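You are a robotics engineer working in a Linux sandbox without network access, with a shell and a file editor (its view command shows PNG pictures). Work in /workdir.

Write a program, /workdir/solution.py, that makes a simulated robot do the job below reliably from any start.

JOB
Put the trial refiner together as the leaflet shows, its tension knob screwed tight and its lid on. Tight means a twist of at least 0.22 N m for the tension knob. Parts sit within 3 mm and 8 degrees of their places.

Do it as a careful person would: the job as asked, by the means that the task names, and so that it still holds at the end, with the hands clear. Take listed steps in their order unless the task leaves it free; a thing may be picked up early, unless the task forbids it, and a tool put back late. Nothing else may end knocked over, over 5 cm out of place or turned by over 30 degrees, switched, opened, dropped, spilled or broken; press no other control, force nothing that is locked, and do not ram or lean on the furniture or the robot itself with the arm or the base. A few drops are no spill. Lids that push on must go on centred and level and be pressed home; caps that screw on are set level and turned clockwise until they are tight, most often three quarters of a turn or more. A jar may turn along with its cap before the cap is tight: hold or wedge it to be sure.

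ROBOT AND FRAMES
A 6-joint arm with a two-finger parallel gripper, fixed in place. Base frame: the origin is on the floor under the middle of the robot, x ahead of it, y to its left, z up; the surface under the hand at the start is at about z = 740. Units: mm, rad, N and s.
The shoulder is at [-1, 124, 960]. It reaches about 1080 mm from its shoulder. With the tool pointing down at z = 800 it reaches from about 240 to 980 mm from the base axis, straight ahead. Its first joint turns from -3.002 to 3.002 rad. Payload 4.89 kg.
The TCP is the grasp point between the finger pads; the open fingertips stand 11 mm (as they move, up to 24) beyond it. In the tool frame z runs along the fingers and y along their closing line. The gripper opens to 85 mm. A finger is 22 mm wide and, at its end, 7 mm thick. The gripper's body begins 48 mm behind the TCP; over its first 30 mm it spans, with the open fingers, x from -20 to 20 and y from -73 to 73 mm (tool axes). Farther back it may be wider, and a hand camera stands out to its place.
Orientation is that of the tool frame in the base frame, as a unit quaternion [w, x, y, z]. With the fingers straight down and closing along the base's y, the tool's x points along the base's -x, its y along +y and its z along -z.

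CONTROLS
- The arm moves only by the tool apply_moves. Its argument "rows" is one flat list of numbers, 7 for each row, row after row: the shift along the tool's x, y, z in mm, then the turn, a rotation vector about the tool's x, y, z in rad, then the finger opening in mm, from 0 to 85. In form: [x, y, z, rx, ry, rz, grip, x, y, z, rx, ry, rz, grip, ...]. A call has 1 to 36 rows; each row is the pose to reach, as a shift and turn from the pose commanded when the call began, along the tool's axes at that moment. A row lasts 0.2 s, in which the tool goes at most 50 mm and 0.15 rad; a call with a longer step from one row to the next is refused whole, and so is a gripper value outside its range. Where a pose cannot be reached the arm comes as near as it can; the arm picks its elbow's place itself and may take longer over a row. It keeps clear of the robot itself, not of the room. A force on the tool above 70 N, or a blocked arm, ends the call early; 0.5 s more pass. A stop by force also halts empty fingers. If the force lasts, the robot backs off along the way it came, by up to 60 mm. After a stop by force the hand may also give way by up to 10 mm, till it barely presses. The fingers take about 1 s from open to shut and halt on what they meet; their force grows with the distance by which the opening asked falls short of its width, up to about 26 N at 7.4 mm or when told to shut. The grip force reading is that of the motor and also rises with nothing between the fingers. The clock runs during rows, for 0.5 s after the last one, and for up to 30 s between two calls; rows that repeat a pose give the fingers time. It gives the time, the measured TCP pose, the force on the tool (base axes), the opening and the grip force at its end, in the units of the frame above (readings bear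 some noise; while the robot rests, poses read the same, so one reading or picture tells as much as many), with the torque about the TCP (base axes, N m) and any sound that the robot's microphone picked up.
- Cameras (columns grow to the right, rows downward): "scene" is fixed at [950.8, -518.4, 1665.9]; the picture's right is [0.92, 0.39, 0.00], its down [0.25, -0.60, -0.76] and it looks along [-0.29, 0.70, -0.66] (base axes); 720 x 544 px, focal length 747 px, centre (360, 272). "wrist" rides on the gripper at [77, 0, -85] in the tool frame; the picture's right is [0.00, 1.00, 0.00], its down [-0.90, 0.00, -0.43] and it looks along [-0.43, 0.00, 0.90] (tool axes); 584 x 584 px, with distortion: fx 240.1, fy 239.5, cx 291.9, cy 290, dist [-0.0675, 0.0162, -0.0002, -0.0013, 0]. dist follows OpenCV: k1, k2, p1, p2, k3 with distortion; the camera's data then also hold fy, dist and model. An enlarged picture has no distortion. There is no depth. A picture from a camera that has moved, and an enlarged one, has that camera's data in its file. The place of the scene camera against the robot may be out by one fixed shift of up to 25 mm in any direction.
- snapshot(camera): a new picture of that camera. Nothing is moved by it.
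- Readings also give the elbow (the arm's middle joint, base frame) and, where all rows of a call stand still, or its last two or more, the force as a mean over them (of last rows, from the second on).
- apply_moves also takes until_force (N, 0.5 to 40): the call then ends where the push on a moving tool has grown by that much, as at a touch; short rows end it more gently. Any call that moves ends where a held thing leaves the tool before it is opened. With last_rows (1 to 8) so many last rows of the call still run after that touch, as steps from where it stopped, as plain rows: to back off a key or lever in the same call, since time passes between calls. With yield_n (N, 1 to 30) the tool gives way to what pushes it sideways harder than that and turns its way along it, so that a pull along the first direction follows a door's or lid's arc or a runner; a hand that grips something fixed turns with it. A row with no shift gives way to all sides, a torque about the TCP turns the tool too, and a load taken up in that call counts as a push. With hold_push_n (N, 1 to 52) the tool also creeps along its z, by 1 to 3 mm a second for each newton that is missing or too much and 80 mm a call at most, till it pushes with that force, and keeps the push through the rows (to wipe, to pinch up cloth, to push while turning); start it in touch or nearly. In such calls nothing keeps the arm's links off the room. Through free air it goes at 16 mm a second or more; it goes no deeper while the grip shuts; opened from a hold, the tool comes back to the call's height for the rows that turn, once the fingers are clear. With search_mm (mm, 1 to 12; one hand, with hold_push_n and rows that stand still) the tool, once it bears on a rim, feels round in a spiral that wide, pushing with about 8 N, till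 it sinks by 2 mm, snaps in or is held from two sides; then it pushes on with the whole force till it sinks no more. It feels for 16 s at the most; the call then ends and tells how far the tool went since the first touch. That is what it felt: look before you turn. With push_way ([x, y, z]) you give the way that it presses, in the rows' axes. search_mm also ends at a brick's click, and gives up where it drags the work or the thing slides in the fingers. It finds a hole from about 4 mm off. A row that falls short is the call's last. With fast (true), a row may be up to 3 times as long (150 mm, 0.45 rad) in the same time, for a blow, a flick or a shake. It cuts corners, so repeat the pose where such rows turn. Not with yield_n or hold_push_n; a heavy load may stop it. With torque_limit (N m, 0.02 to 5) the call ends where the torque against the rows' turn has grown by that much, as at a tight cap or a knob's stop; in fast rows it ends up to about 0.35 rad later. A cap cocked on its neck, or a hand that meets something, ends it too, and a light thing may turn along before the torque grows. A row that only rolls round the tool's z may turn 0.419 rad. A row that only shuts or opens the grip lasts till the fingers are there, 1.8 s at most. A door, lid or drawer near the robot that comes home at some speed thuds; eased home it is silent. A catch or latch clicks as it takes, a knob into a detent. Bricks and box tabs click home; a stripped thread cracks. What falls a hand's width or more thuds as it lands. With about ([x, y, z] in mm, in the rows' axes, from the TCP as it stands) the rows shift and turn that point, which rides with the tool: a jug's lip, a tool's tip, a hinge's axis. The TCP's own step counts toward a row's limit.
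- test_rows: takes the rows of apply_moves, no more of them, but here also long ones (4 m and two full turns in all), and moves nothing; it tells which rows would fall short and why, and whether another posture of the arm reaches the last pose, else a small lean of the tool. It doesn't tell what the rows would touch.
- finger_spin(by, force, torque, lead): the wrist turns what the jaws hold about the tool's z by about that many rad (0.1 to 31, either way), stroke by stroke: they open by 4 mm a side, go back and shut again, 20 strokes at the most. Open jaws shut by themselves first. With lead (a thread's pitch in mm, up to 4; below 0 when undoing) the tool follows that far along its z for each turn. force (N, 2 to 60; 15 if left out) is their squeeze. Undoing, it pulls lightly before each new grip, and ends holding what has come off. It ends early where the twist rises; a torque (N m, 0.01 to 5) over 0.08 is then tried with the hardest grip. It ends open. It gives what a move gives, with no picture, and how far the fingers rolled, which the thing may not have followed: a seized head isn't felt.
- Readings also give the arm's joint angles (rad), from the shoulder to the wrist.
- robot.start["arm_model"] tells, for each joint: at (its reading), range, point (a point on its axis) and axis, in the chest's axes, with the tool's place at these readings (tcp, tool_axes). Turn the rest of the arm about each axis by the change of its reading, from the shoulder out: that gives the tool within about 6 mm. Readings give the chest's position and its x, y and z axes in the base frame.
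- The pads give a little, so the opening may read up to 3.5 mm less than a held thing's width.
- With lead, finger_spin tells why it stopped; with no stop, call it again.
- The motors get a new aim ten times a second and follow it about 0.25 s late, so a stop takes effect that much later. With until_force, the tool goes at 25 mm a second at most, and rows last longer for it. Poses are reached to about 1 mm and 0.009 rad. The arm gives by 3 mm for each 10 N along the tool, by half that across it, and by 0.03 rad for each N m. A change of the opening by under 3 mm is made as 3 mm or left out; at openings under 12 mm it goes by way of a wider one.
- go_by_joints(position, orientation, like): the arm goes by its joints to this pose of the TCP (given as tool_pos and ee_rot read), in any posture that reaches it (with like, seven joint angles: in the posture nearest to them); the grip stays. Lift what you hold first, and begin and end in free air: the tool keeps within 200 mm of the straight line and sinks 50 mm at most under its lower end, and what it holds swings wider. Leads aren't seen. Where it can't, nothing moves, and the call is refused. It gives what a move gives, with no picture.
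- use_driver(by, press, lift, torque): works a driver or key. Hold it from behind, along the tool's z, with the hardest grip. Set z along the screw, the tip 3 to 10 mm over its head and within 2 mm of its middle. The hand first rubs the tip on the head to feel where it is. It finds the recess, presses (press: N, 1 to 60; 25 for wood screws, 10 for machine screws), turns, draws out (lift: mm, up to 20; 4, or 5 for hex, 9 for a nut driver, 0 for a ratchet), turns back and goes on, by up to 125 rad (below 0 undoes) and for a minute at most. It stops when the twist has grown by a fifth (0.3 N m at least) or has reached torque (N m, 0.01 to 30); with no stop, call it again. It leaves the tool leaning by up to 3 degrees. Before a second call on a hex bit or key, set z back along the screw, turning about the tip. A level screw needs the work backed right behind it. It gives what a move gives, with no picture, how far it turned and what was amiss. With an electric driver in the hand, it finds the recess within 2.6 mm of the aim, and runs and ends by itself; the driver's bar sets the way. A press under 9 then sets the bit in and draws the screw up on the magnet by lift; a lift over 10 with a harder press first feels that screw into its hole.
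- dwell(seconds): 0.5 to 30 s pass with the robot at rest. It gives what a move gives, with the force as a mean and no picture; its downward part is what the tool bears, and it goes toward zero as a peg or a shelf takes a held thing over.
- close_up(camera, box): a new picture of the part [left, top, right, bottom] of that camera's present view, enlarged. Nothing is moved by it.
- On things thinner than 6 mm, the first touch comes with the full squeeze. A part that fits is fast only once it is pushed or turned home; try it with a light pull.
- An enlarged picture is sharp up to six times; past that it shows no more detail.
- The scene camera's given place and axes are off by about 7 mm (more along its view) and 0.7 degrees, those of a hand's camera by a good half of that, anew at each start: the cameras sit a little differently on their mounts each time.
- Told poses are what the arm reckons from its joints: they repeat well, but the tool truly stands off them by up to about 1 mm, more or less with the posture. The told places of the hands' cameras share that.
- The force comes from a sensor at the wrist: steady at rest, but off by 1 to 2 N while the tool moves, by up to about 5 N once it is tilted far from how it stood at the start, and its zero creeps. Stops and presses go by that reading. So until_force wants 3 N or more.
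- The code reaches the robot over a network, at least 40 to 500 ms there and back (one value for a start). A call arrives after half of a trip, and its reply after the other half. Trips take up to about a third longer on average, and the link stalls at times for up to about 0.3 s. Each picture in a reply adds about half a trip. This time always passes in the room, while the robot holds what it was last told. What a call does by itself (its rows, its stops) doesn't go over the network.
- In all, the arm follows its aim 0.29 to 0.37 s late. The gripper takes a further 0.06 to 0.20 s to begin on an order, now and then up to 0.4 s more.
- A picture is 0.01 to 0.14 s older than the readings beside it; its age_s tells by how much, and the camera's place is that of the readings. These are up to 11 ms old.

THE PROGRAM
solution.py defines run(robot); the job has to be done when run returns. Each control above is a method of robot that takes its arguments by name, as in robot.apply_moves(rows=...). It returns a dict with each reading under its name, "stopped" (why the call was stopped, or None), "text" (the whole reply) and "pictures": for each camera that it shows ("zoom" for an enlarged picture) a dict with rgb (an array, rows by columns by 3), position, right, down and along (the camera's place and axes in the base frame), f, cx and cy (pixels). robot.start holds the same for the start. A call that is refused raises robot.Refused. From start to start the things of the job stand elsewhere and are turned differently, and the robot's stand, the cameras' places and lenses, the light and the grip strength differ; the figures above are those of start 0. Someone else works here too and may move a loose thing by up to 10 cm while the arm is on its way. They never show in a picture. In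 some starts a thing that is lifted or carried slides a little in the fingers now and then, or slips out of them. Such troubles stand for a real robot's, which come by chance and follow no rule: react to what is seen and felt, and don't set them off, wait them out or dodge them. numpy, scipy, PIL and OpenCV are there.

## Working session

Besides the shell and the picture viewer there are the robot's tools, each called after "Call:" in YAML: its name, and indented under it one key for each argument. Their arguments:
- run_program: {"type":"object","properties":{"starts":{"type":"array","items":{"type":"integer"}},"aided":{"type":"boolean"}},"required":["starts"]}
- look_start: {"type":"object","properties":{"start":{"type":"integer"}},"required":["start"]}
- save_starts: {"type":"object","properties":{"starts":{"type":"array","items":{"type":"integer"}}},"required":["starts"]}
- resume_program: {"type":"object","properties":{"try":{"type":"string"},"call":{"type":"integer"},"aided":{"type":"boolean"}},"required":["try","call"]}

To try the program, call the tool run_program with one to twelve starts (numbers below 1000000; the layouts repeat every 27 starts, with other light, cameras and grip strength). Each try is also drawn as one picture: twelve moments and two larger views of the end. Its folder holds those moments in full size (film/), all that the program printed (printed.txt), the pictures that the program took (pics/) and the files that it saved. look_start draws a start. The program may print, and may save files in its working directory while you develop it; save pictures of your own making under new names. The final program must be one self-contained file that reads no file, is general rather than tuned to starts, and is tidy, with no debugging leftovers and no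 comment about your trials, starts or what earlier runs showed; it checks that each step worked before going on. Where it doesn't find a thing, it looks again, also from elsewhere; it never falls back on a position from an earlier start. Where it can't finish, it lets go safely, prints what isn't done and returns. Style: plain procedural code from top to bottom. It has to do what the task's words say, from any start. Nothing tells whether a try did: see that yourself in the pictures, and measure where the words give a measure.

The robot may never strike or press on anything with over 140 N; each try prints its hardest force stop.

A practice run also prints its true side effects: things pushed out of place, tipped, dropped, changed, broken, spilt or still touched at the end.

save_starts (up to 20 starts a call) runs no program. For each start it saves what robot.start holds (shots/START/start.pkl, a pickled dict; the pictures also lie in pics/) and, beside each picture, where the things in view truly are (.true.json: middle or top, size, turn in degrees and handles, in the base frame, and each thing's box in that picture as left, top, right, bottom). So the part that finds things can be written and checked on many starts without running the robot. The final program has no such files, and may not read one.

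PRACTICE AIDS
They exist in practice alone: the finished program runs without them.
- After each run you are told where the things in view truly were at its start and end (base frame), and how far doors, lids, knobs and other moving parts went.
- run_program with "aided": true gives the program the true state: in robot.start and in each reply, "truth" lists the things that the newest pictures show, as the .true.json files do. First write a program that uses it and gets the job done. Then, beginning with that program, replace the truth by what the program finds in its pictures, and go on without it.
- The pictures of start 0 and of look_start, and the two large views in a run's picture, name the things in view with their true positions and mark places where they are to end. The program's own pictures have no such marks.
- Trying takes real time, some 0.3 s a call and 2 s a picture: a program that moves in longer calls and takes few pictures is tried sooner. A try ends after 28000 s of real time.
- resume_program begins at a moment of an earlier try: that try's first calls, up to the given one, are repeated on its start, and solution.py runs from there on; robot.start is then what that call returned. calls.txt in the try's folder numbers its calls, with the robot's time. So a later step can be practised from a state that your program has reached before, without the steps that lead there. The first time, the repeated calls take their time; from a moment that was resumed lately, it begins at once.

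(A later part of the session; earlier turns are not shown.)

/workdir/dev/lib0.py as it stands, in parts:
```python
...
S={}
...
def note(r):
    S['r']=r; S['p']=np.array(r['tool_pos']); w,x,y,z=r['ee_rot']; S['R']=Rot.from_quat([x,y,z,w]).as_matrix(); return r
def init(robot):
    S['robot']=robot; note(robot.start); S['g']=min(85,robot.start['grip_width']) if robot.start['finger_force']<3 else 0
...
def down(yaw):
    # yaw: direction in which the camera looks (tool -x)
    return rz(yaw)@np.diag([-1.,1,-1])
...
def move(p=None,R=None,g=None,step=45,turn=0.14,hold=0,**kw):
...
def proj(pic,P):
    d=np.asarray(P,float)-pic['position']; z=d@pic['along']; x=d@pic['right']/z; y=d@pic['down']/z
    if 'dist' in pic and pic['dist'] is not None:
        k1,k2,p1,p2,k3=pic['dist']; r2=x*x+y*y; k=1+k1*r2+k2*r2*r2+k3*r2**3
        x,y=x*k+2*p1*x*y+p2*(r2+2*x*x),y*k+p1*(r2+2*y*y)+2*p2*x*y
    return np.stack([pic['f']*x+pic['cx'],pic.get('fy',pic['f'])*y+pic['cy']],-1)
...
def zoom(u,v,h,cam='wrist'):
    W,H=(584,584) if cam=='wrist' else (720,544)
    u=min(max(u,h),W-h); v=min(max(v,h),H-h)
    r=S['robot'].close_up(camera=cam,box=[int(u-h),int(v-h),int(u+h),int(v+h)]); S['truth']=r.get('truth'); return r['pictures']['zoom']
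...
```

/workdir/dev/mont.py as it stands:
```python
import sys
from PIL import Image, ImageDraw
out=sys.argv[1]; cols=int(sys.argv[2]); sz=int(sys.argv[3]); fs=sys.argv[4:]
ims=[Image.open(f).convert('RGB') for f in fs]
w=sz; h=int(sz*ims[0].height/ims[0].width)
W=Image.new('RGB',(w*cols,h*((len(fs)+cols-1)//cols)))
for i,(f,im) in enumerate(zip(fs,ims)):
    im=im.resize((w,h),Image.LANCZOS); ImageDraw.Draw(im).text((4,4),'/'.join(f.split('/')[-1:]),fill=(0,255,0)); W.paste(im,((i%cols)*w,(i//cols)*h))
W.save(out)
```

View /tmp/m0.png

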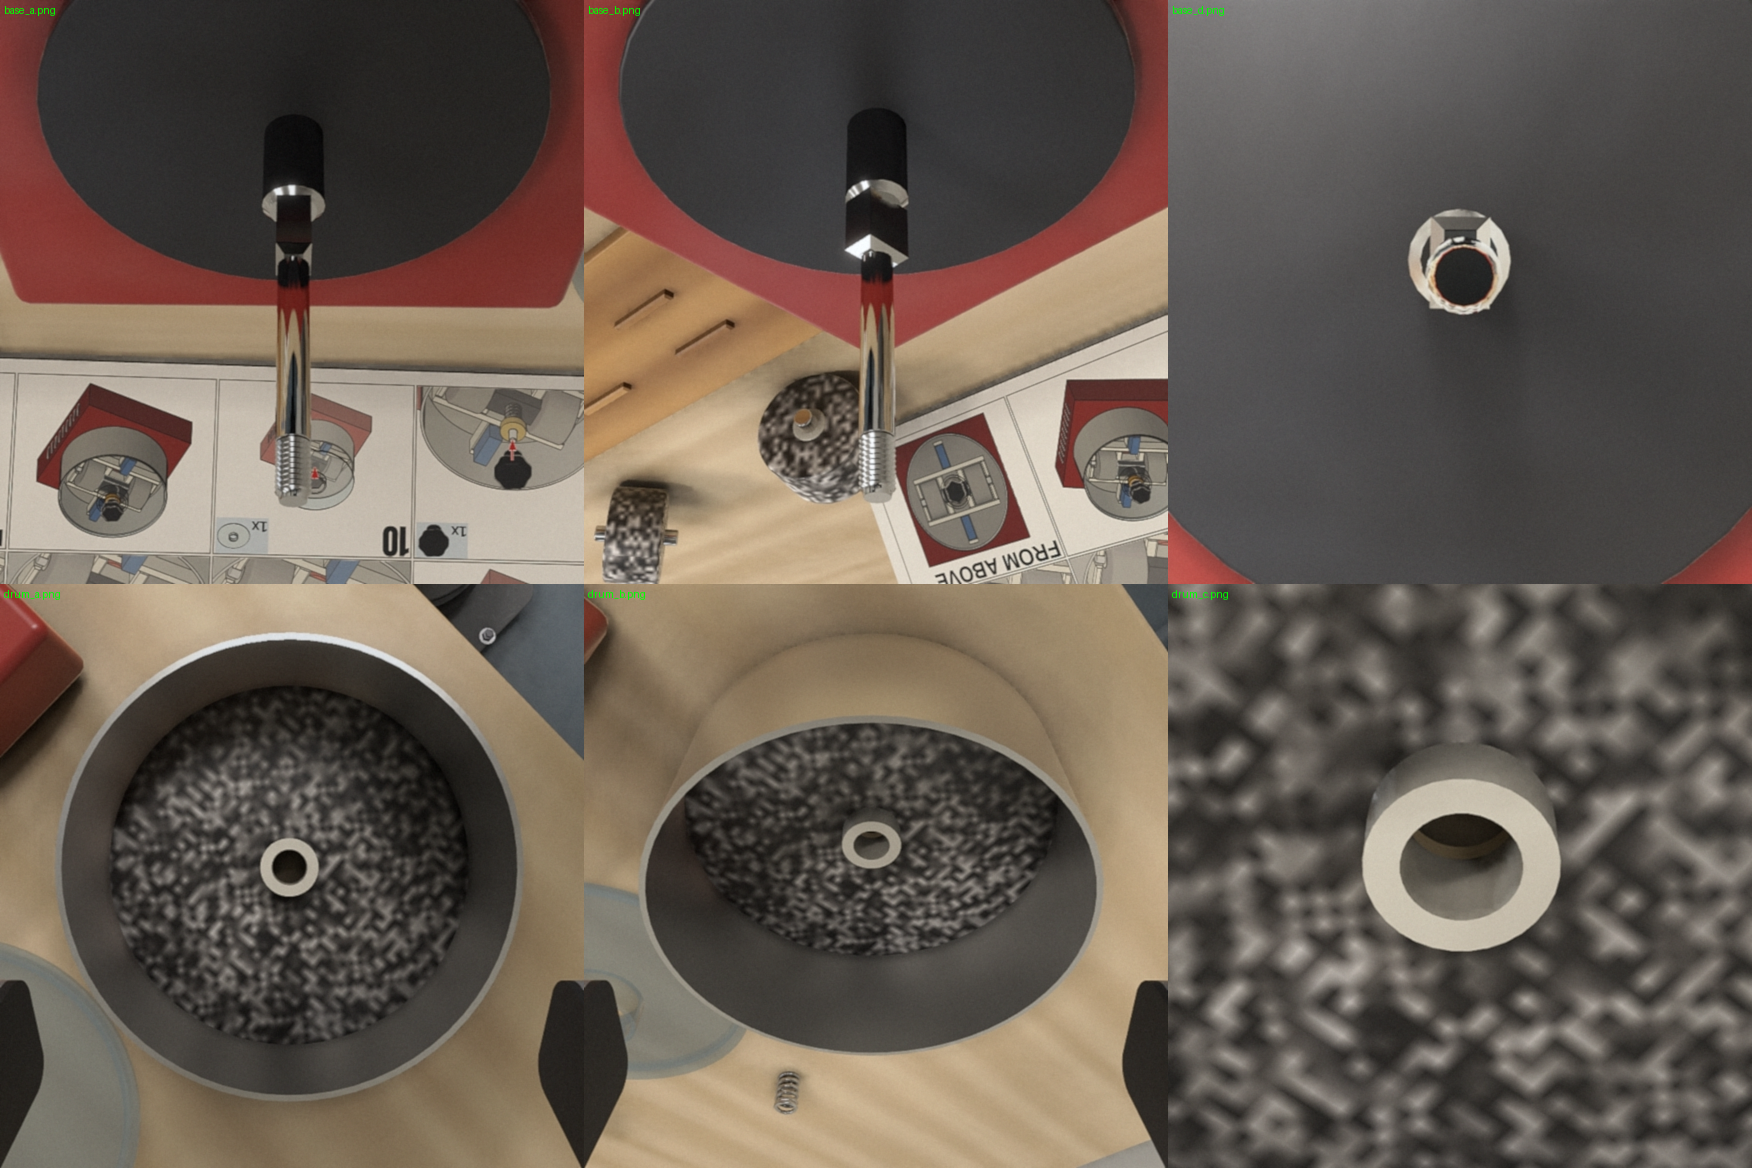

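View /tmp/m1.png

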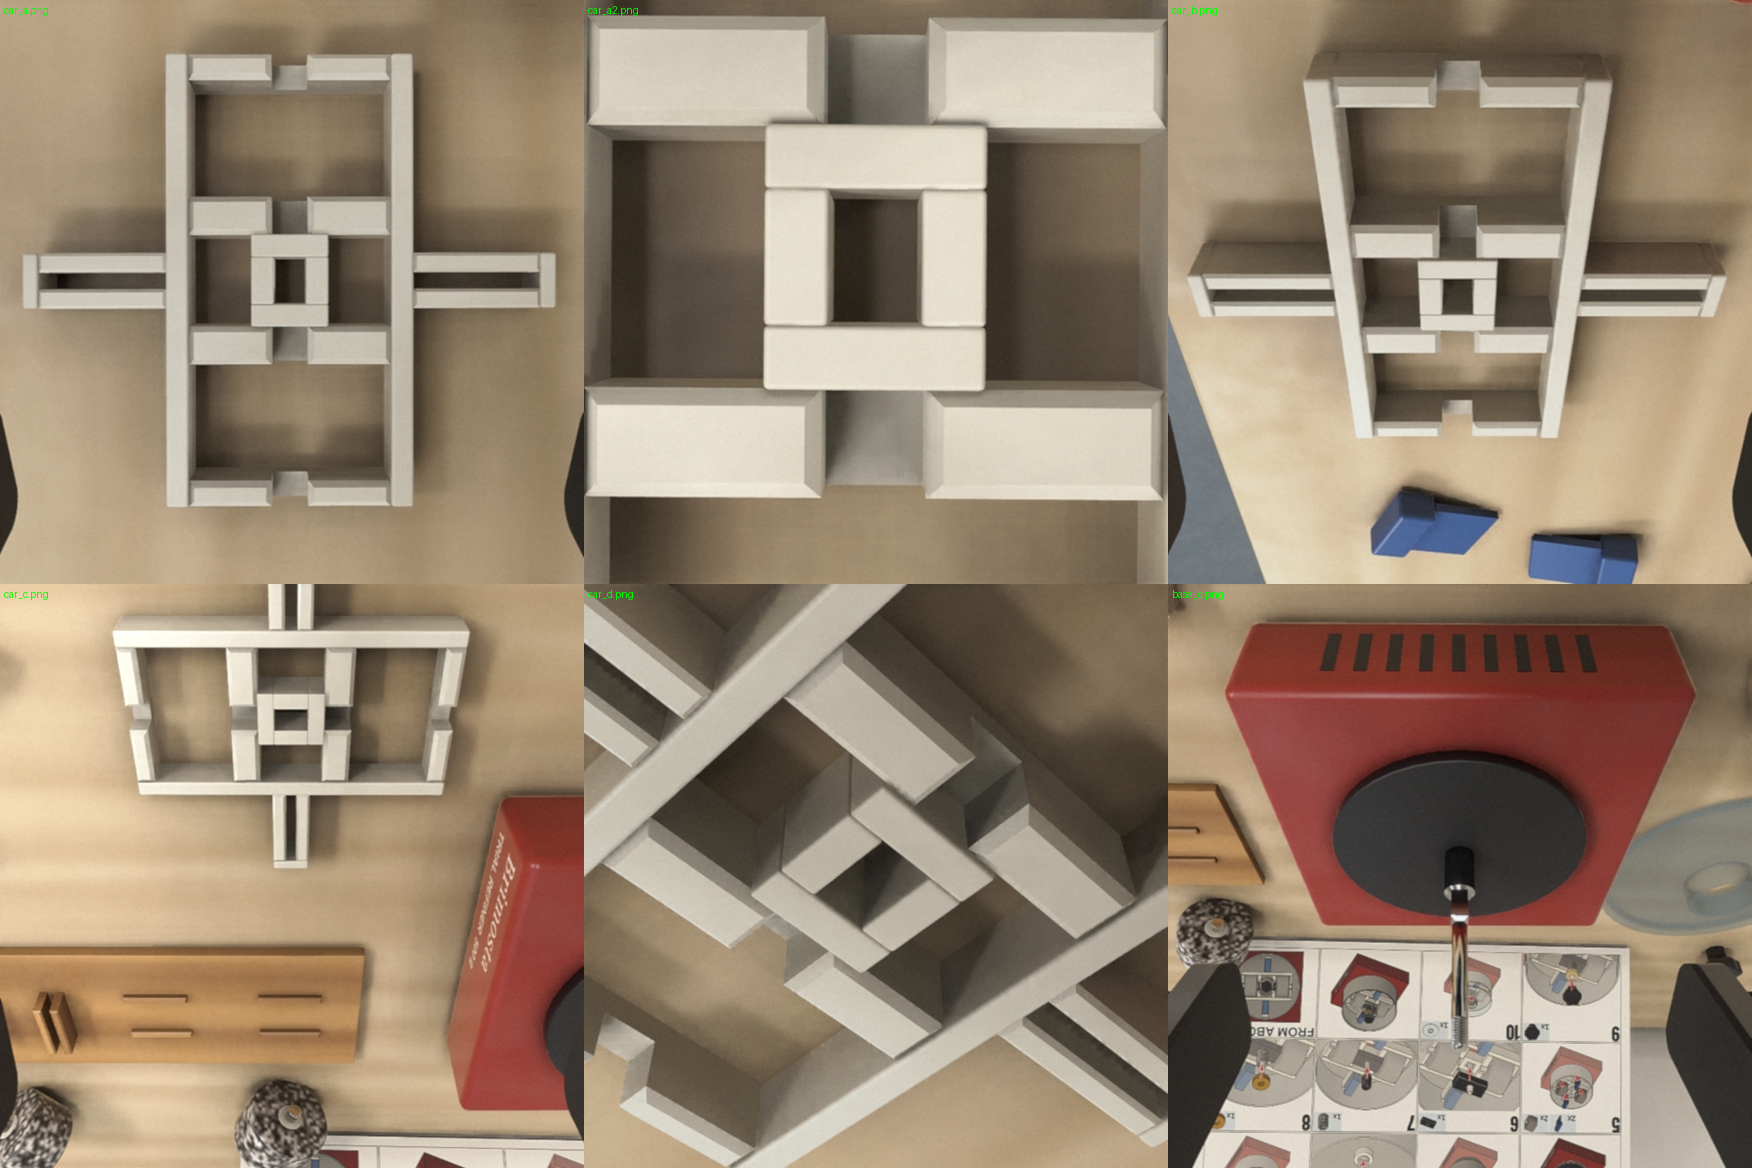

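```bash
cd /workdir; R=runs/006_start1; python3 dev/mont.py /tmp/m0.png 4 440 $R/{seal_a,seal_b,spring_a,spring_b,knob_a,knob_b,lid_a,lid_b,block0_a,block0_b,collar0_a,collar0_b}.png;  python3 dev/mont.py /tmp/m1.png 4 440 $R/{wiper0_a,wiper1_a,wiper1_b,wiper0_b,roller1_b,roller1_c,board_a,board_b}.png
```

```text
(no output)
```

View /tmp/m0.png

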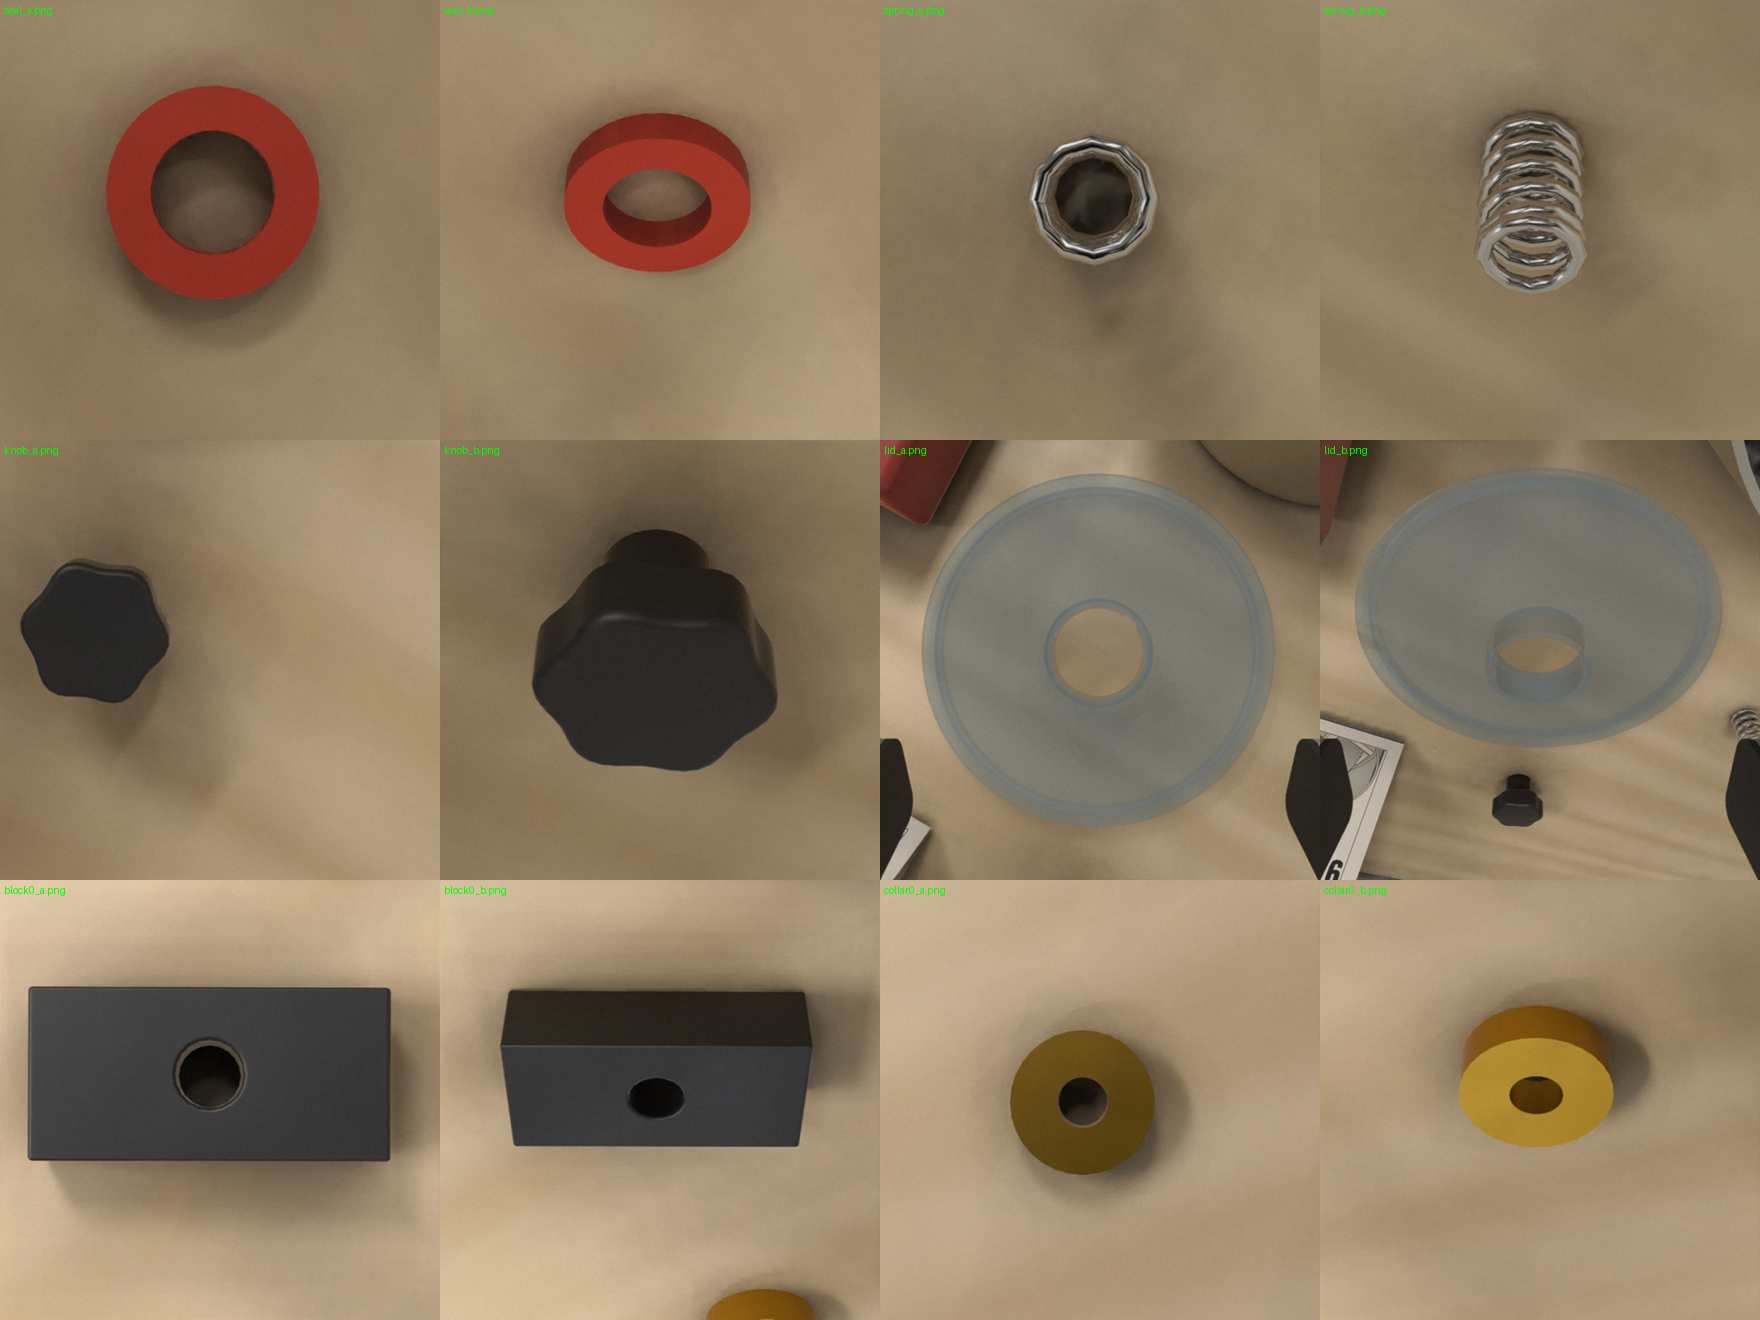

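View /tmp/m1.png

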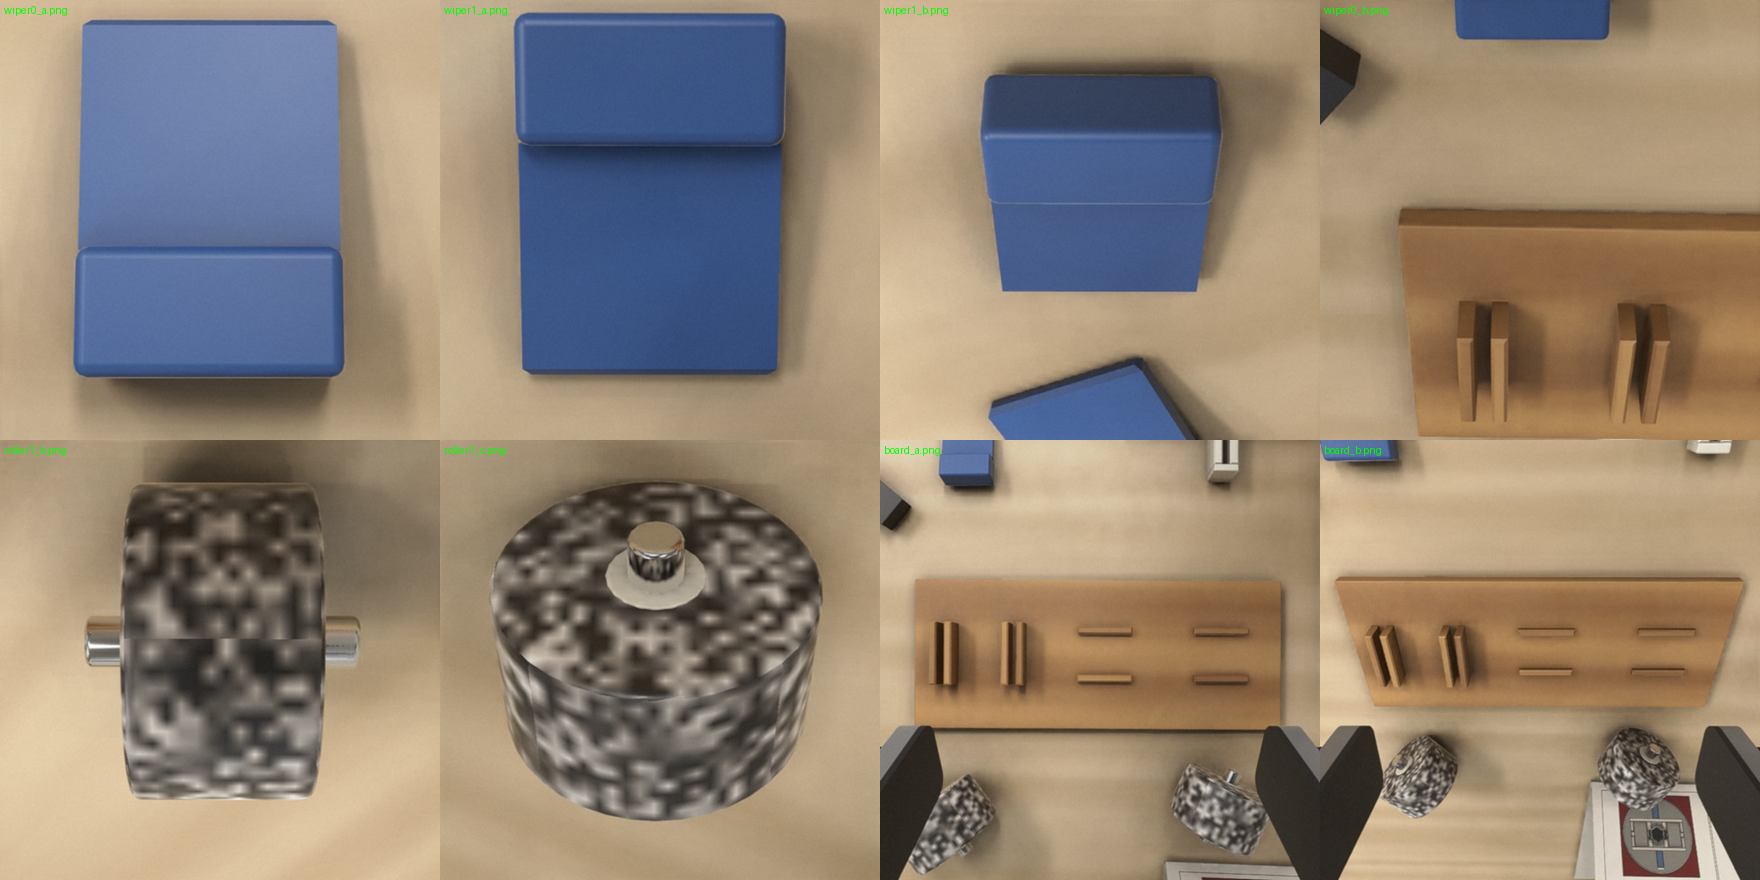

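```bash
cd /workdir; cat >> dev/lib0.py <<'E'
def joints(p,R):
    z=R[:,2]; W=np.asarray(p,float)-242*z-[60,0,960]
    q1=np.arctan2(W[1],W[0])-np.arcsin(min(1,134/np.hypot(W[0],W[1])))
    r=np.array([np.cos(q1),np.sin(q1),0]); n=np.array([-r[1],r[0],0])
    u=np.cross(z,n); u/=np.linalg.norm(u)
    a,b=W@r-100*u@r,W[2]-100*u[2]; d=np.hypot(a,b)
    q4=np.arccos(np.clip((d*d-425**2-392**2)/(2*425*392),-1,1))
    q2=np.arctan2(a,b)-np.arctan2(392*np.sin(q4),425+392*np.cos(q4))
    q5=q2+q4+np.arctan2(u[2],u@r); q6=np.arccos(z@n)
    q7=np.arctan2(np.cross(u,-R[:,0])@z,u@-R[:,0])
    return np.array([q1,q2,0,q4,q5,q6,q7]),d
E
cat > dev/e3.py <<'E'
def run(robot):
    init(robot)
    sc=robot.start['pictures']['scene']
    print(np.round(joints(S['p'],S['R'])[0],3),S['r']['joint angles'])
    p=np.array([560,-200,1000.])
    v=p+[0,0,60]-sc['position']; v/=np.linalg.norm(v)
    h=np.cross(v,[0,0,1]); h/=np.linalg.norm(h); z=np.cross(v,h)
    for nm,x,y in (('x',-v,None),('y',None,v)):
        if x is None: x=np.cross(y,z)
        y=np.cross(z,x); R=np.stack([x,y,z],1)
        print(nm,np.round(joints(p,R)[0],3))
        r=move(p,R,85,hold=2); print(r['joint angles'],np.round(S['p']-p,2))
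        for g in ((85,60,36,18,0) if nm=='x' else (85,18)):
            r=move(p,R,g,hold=6); print(g,r['grip_width'],r['finger_force'],np.round(S['p']-p,2))
            u,w=proj(sc,p-z*60)
            pic=zoom(u,w,62,'scene'); pic['p']=S['p']; pic['R']=S['R']
            pickle.dump(pic,open(f'g{nm}{g}.pkl','wb'))
        u,w=proj(sc,p-z*130)
        pic=zoom(u,w,130,'scene'); pic['p']=S['p']; pic['R']=S['R']
        pickle.dump(pic,open(f'g{nm}all.pkl','wb'))
    R=down(0.3)
    for p in ([600,0,1000],[700,100,980],[500,-300,1020],[800,-200,1000]):
        p=np.array(p,float)
        for k in range(4):
            r=move(p,R,85); print(k,np.round(S['p']-p,2),np.round(Rot.from_matrix(S['R']@R.T).as_rotvec(),4),r['ft_force'],r['torque'])
        r=note(robot.dwell(seconds=1)); print('dw',np.round(S['p']-p,2),r['ft_force'])
    for d in (0.2,0.2,0.2,0.2,-0.2,-0.2,-0.2,-0.2,0.5,0.5,-0.5,-0.5):
        r=note(robot.apply_moves(rows=[d,d,d,0,0,0,85])); print(d,np.round(S['R'].T@(S['p']-p),2))
    print(robot.test_rows(rows=[-400,0,0,0,0,0,85])['text'])
    print(robot.test_rows(rows=[-40,0,0,0,0,0,85]))
E
cat dev/lib0.py dev/e3.py > solution.py
```

```text
(no output)
```

Call:
run_program:
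  starts: [7]

```text
start 7: the program ran to its end; ended at 58 s after 52 calls; force stops 0; side effects: none; picture: runs/007_start7/film.png
truly, at the start (base frame, mm): trial refiner base middle [869.0, 8.0, 829.0], turned 95.0 degrees; refiner drum middle [657.0, 237.0, 778.0], turned 180.0 degrees; stone carrier middle [656.0, -180.0, 749.0], turned 171.0 degrees; granite roller middle [1024.0, -449.0, 770.0], turned -148.0 degrees; drum wiper middle [961.0, -180.0, 746.0], turned -110.0 degrees; granite roller middle [1027.0, -332.0, 770.0], turned -84.0 degrees; drum wiper middle [587.0, -342.0, 746.0], turned 172.0 degrees; pressure block middle [658.0, -361.0, 747.0], turned -109.0 degrees; spring collar middle [815.0, -517.0, 744.0], turned -123.0 degrees; drum lid middle [893.0, 313.0, 754.0], turned 98.0 degrees; tension knob middle [642.0, 505.0, 755.0], turned -175.0 degrees
truly, at the end (base frame, mm): trial refiner base middle [869.0, 8.0, 829.0], turned 95.0 degrees; refiner drum middle [657.0, 237.0, 778.0], turned 180.0 degrees; stone carrier middle [656.0, -180.0, 749.0], turned 171.0 degrees; granite roller middle [1024.0, -449.0, 770.0], turned -148.0 degrees; drum wiper middle [961.0, -180.0, 746.0], turned -110.0 degrees; granite roller middle [1027.0, -332.0, 770.0], turned -84.0 degrees; drum wiper middle [587.0, -342.0, 746.0], turned 172.0 degrees; pressure block middle [658.0, -361.0, 747.0], turned -109.0 degrees; spring collar middle [815.0, -517.0, 744.0], turned -123.0 degrees; drum lid middle [893.0, 313.0, 754.0], turned 98.0 degrees; tension knob middle [642.0, 505.0, 755.0], turned -175.0 degrees; draining board middle [860.0, -290.0, 752.0], turned -90.0 degrees; leaflet middle [1153.0, 3.0, 873.0], turned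 -97.0 degrees
[-0.418 -0.006  0.     1.752  1.745  1.571 -0.418] [-0.417, -0.007, 0.0, 1.752, 1.745, 1.571, -0.417]
x [-0.503  0.169  0.     1.784  1.95   1.855 -1.559]
[-0.506, 0.169, 0.0, 1.784, 1.95, 1.852, -1.557] [-0.2 -0.1  0.1]
85 85.3 0.0 [-0.2  0.1  0.1]
60 60.5 0.1 [-0.2  0.   0.1]
36 36.4 0.1 [ 0.6 -0.4 -0.2]
18 18.4 0.0 [0.3 0.8 0. ]
0 0.0 27.8 [-0.4 -0.2 -0.2]
y [-0.503  0.169  0.     1.784  1.95   1.855  0.012]
[-0.501, 0.173, 0.0, 1.78, 1.944, 1.862, 0.019] [ 0.1 -0.6 -0.1]
85 85.3 0.1 [-0.3  0.8  0.1]
18 18.0 0.0 [ 0.  -0.8 -0.4]
0 [0.5 0.4 0.3] [-0.004  -0.0006  0.003 ] [0.1, -0.3, -0.1] [0.05, 0.02, 0.01]
1 [ 0.3 -0.1  0.2] [ 0.0046 -0.0034  0.001 ] [0.3, -0.5, -0.1] [0.06, 0.05, 0.0]
2 [ 0.4 -0.   0.4] [-0.0023  0.0017 -0.0088] [0.1, 0.0, -0.1] [0.0, 0.02, 0.0]
3 [-1.1  0.1 -0.6] [-0.0023  0.0017 -0.0009] [0.5, 0.1, 0.0] [-0.01, 0.07, 0.0]
dw [-1.   0.1 -0.5] [0.4, 0.0, 0.2]
0 [-0.7  0.1  0.4] [ 0.0043 -0.0014  0.0073] [0.3, 0.3, 0.1] [-0.04, 0.03, 0.01]
1 [0.9 0.2 0.7] [ 0.0023 -0.0017 -0.0009] [0.3, 0.1, 0.0] [-0.01, 0.04, 0.0]
2 [-0.6 -0.2 -0.4] [-0.0043  0.0014 -0.0009] [0.3, 0.2, 0.2] [-0.04, 0.05, 0.0]
3 [ 0.   0.9 -0.5] [ 0.0043 -0.0014 -0.0009] [0.0, -0.1, 0.3] [0.02, 0.0, 0.0]
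dw [ 0.1  0.8 -0.5] [0.1, 0.0, 0.2]
0 [-0.4 -0.5  1.2] [ 0.0023 -0.0017 -0.0009] [0.2, 0.2, -0.2] [-0.04, 0.04, 0.0]
1 [0.3 0.6 0.3] [-0.0003  0.002  -0.0009] [0.5, 0.2, -0.1] [-0.02, 0.06, 0.0]
2 [-0.3 -0.3  0.4] [-0.0003  0.002  -0.0009] [0.5, 0.3, -0.2] [-0.03, 0.08, 0.01]
3 [-0.3 -0.2  0.4] [-0.0003  0.002  -0.0009] [0.5, 0.1, -0.2] [-0.01, 0.07, 0.01]
dw [-0.3 -0.2  0.4] [0.6, 0.1, -0.3]
0 [ 0.4  1.3 -0.7] [-0.0006  0.004  -0.0009] [0.3, -0.1, -0.2] [0.02, 0.04, 0.0]
1 [ 0.8  0.  -0.1] [-0.0053 -0.0049  0.0073] [0.4, 0.5, -0.1] [-0.08, 0.07, -0.01]
2 [-0.8 -0.2 -0.3] [-0.0003  0.002  -0.0009] [0.6, 0.4, 0.0] [-0.04, 0.09, 0.0]
3 [-0.7 -0.1 -0.2] [-0.0003  0.002  -0.0009] [0.6, 0.3, -0.1] [-0.04, 0.08, -0.01]
dw [-0.7 -0.2 -0.2] [0.6, 0.3, 0.1]
0.2 [0.7  0.11 0.2 ]
0.2 [0.7  0.11 0.2 ]
0.2 [0.7  0.11 0.2 ]
0.2 [0.7  0.11 0.2 ]
-0.2 [0.7  0.11 0.2 ]
-0.2 [0.7  0.11 0.2 ]
-0.2 [0.7  0.11 0.2 ]
-0.2 [0.7  0.11 0.2 ]
0.5 [0.7  0.11 0.2 ]
0.5 [1.15 0.67 0.  ]
-0.5 [0.7  0.11 0.1 ]
-0.5 [-0.48 -0.15 -0.3 ]
would fall short: row 1 (row 1: joint 3 at its end (1 is at the shoulder); short by 271.0 mm and 0.0 rad; no clear posture reaches the last pose from here)
{'stopped': None, 'text': 'every row is in reach', 'every row is in reach': '', 'pictures': {}}
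```

```bash
cd /workdir; cat > dev/gview.py <<'E'
import sys; sys.path.insert(0,'dev')
from lib0 import *
def ortho(pic,ax,ext,sc,off=0):
    # resample on the tool plane spanned by axis ax and z
    a=np.arange(-ext[0],ext[0],1/sc); z=np.arange(ext[1],ext[2],1/sc)
    A,Z=np.meshgrid(a,z); P=pic['p']+A[...,None]*pic['R'][:,ax]+Z[...,None]*pic['R'][:,2]
    uv=proj(pic,P).astype(np.float32); im=cv2.remap(pic['rgb'],uv[...,0],uv[...,1],cv2.INTER_CUBIC)
    im=(255*(im/255.)**0.6).astype(np.uint8)
    for v in range(-200,200,20):
        x=int((v+ext[0])*sc); cv2.line(im,(x,0),(x,im.shape[0]),(0,200,0) if v else (255,0,0),1); cv2.putText(im,str(v),(x+1,10),0,0.35,(255,0,0))
    for v in range(-400,100,20):
        y=int((v-ext[1])*sc); cv2.line(im,(0,y),(im.shape[1],y),(0,200,0) if v else (255,0,0),1); cv2.putText(im,str(v),(1,y-1),0,0.35,(255,0,0))
    return im[:,:,::-1]
R='runs/007_start7/'
L=lambda n: pickle.load(open(R+n+'.pkl','rb'))
ims=[ortho(L(n),1 if n[1]=='x' else 0,(100,-140,40),3) for n in ('gx85','gx60','gx36','gx18','gy85','gy18')]
cv2.imwrite('/tmp/m0.png',np.vstack([np.hstack(ims[:3]),np.hstack(ims[3:])]))
ims=[ortho(L(n),1 if n[1]=='x' else 0,(150,-310,40),2.2) for n in ('gxall','gyall')]
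cv2.imwrite('/tmp/m1.png',np.hstack(ims))
E
python3 dev/gview.py
cat > dev/e4.py <<'E'
def run(robot):
    init(robot)
    p=np.array([600,-100,1000.]); R=down(0.3)
    move(p,R,85)
    def show(t): print(t,np.round(R.T@(S['p']-p),1),S['r']['ee_rot'],S['r']['joint angles'])
    show('start')
    for ax in range(3):
        c=0
        for d in [0.25]*12+[-0.25]*12:
            row=[0,0,0,0,0,0,85]; row[ax]=d; c+=d
            note(robot.apply_moves(rows=row)); show(f'{ax} {c:.2f}')
    c=0
    for d in [0.003]*8+[-0.003]*8:
        c+=d; note(robot.apply_moves(rows=[0,0,0,0,0,d,85])); show(f'rz {c:.3f}')
    for k in range(5):
        note(robot.apply_moves(rows=[0,0,-20,0,0,0,85])); show('up')
        note(robot.apply_moves(rows=[0,0,20,0,0,0,85])); show('down')
    for k in range(3):
        note(robot.apply_moves(rows=[0,0,0,0,0,0,85])); show('zero')
E
cat dev/lib0.py dev/e4.py > solution.py
```

```text
(no output)
```

Call:
run_program:
  starts: [7]
  aided: true

```text
start 7: the program ran to its end; ended at 85 s after 102 calls; force stops 0; side effects: none; picture: runs/008_start7/film.png
truly, at the start (base frame, mm): trial refiner base middle [869.0, 8.0, 829.0], turned 95.0 degrees; refiner drum middle [657.0, 237.0, 778.0], turned 180.0 degrees; stone carrier middle [656.0, -180.0, 749.0], turned 171.0 degrees; granite roller middle [1024.0, -449.0, 770.0], turned -148.0 degrees; drum wiper middle [961.0, -180.0, 746.0], turned -110.0 degrees; granite roller middle [1027.0, -332.0, 770.0], turned -84.0 degrees; drum wiper middle [587.0, -342.0, 746.0], turned 172.0 degrees; pressure block middle [658.0, -361.0, 747.0], turned -109.0 degrees; spring collar middle [815.0, -517.0, 744.0], turned -123.0 degrees; drum lid middle [893.0, 313.0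, 754.0], turned 98.0 degrees; tension knob middle [642.0, 505.0, 755.0], turned -175.0 degrees
truly, at the end (base frame, mm): trial refiner base middle [869.0, 8.0, 829.0], turned 95.0 degrees; refiner drum middle [657.0, 237.0, 778.0], turned 180.0 degrees; stone carrier middle [656.0, -180.0, 749.0], turned 171.0 degrees; granite roller middle [1024.0, -449.0, 770.0], turned -148.0 degrees; drum wiper middle [961.0, -180.0, 746.0], turned -110.0 degrees; granite roller middle [1027.0, -332.0, 770.0], turned -84.0 degrees; drum wiper middle [587.0, -342.0, 746.0], turned 172.0 degrees; pressure block middle [658.0, -361.0, 747.0], turned -109.0 degrees; spring collar middle [815.0, -517.0, 744.0], turned -123.0 degrees; drum lid middle [893.0, 313.0, 754.0], turned 98.0 degrees; tension knob middle [642.0, 505.0, 755.0], turned -175.0 degrees; draining board middle [860.0, -290.0, 752.0], turned -90.0 degrees
73, -0.719]
rz 0.018 [-0.1 -0.   0.2] [0.001, -0.14, 0.99, -0.001] [-0.428, 0.154, 0.0, 1.777, 1.936, 1.573, -0.71]
rz 0.021 [-0.1 -0.   0.2] [0.001, -0.14, 0.99, -0.001] [-0.428, 0.154, 0.0, 1.777, 1.936, 1.573, -0.71]
rz 0.024 [-0.1 -0.   0.2] [0.001, -0.14, 0.99, -0.001] [-0.428, 0.154, 0.0, 1.777, 1.936, 1.573, -0.71]
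rz 0.021 [-0.1 -0.   0.2] [0.001, -0.14, 0.99, -0.001] [-0.428, 0.154, 0.0, 1.777, 1.936, 1.573, -0.71]
rz 0.018 [-0.1 -0.   0.2] [0.001, -0.14, 0.99, -0.001] [-0.428, 0.154, 0.0, 1.777, 1.936, 1.573, -0.71]
rz 0.015 [-0.1 -0.   0.2] [0.001, -0.14, 0.99, -0.001] [-0.428, 0.154, 0.0, 1.777, 1.936, 1.573, -0.71]
rz 0.012 [-0.1 -0.   0.2] [0.001, -0.144, 0.99, -0.002] [-0.428, 0.154, 0.0, 1.777, 1.936, 1.573, -0.719]
rz 0.009 [-0.1 -0.   0.2] [0.001, -0.144, 0.99, -0.002] [-0.428, 0.154, 0.0, 1.777, 1.936, 1.573, -0.719]
rz 0.006 [-0.1 -0.   0.2] [0.001, -0.144, 0.99, -0.002] [-0.428, 0.154, 0.0, 1.777, 1.936, 1.573, -0.719]
rz 0.003 [-0.1 -0.   0.2] [0.001, -0.149, 0.989, -0.001] [-0.428, 0.154, 0.0, 1.777, 1.936, 1.573, -0.728]
rz 0.000 [-0.1 -0.   0.2] [0.001, -0.149, 0.989, -0.001] [-0.428, 0.154, 0.0, 1.777, 1.936, 1.573, -0.728]
up [  0.    0.3 -20.8] [0.001, -0.149, 0.989, -0.001] [-0.428, 0.138, 0.0, 1.74, 1.881, 1.573, -0.728]
down [-0.5  0.3  0. ] [0.0, -0.149, 0.989, -0.002] [-0.428, 0.154, 0.0, 1.777, 1.934, 1.573, -0.728]
up [ -0.    0.1 -20.1] [0.001, -0.149, 0.989, -0.001] [-0.428, 0.138, 0.0, 1.742, 1.883, 1.573, -0.728]
down [-0.3 -0.1  0.6] [0.0, -0.149, 0.989, -0.002] [-0.428, 0.155, 0.0, 1.777, 1.934, 1.573, -0.728]
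up [  0.1   0.3 -20.2] [0.001, -0.149, 0.989, -0.001] [-0.428, 0.138, 0.0, 1.742, 1.883, 1.573, -0.728]
down [-0.3  0.   0.6] [0.0, -0.149, 0.989, -0.002] [-0.428, 0.155, 0.0, 1.777, 1.936, 1.573, -0.728]
up [ -0.3   0.1 -20.3] [0.001, -0.149, 0.989, -0.001] [-0.428, 0.138, 0.0, 1.742, 1.883, 1.573, -0.728]
down [-0.7 -0.1  0.4] [0.0, -0.149, 0.989, -0.002] [-0.428, 0.155, 0.0, 1.777, 1.934, 1.573, -0.728]
up [ -0.3   0.1 -20.1] [0.001, -0.149, 0.989, -0.001] [-0.428, 0.138, 0.0, 1.74, 1.883, 1.573, -0.728]
down [-0.3 -0.2  0. ] [0.0, -0.149, 0.989, -0.002] [-0.428, 0.155, 0.0, 1.777, 1.934, 1.573, -0.728]
zero [-0.2 -0.2 -0.4] [0.001, -0.149, 0.989, -0.001] [-0.428, 0.154, 0.0, 1.777, 1.934, 1.573, -0.728]
zero [-0.2 -0.2 -0.4] [0.001, -0.149, 0.989, -0.001] [-0.428, 0.154, 0.0, 1.777, 1.934, 1.573, -0.728]
zero [-0.2 -0.2 -0.3] [0.001, -0.149, 0.989, -0.001] [-0.428, 0.154, 0.0, 1.777, 1.934, 1.573, -0.728]
```

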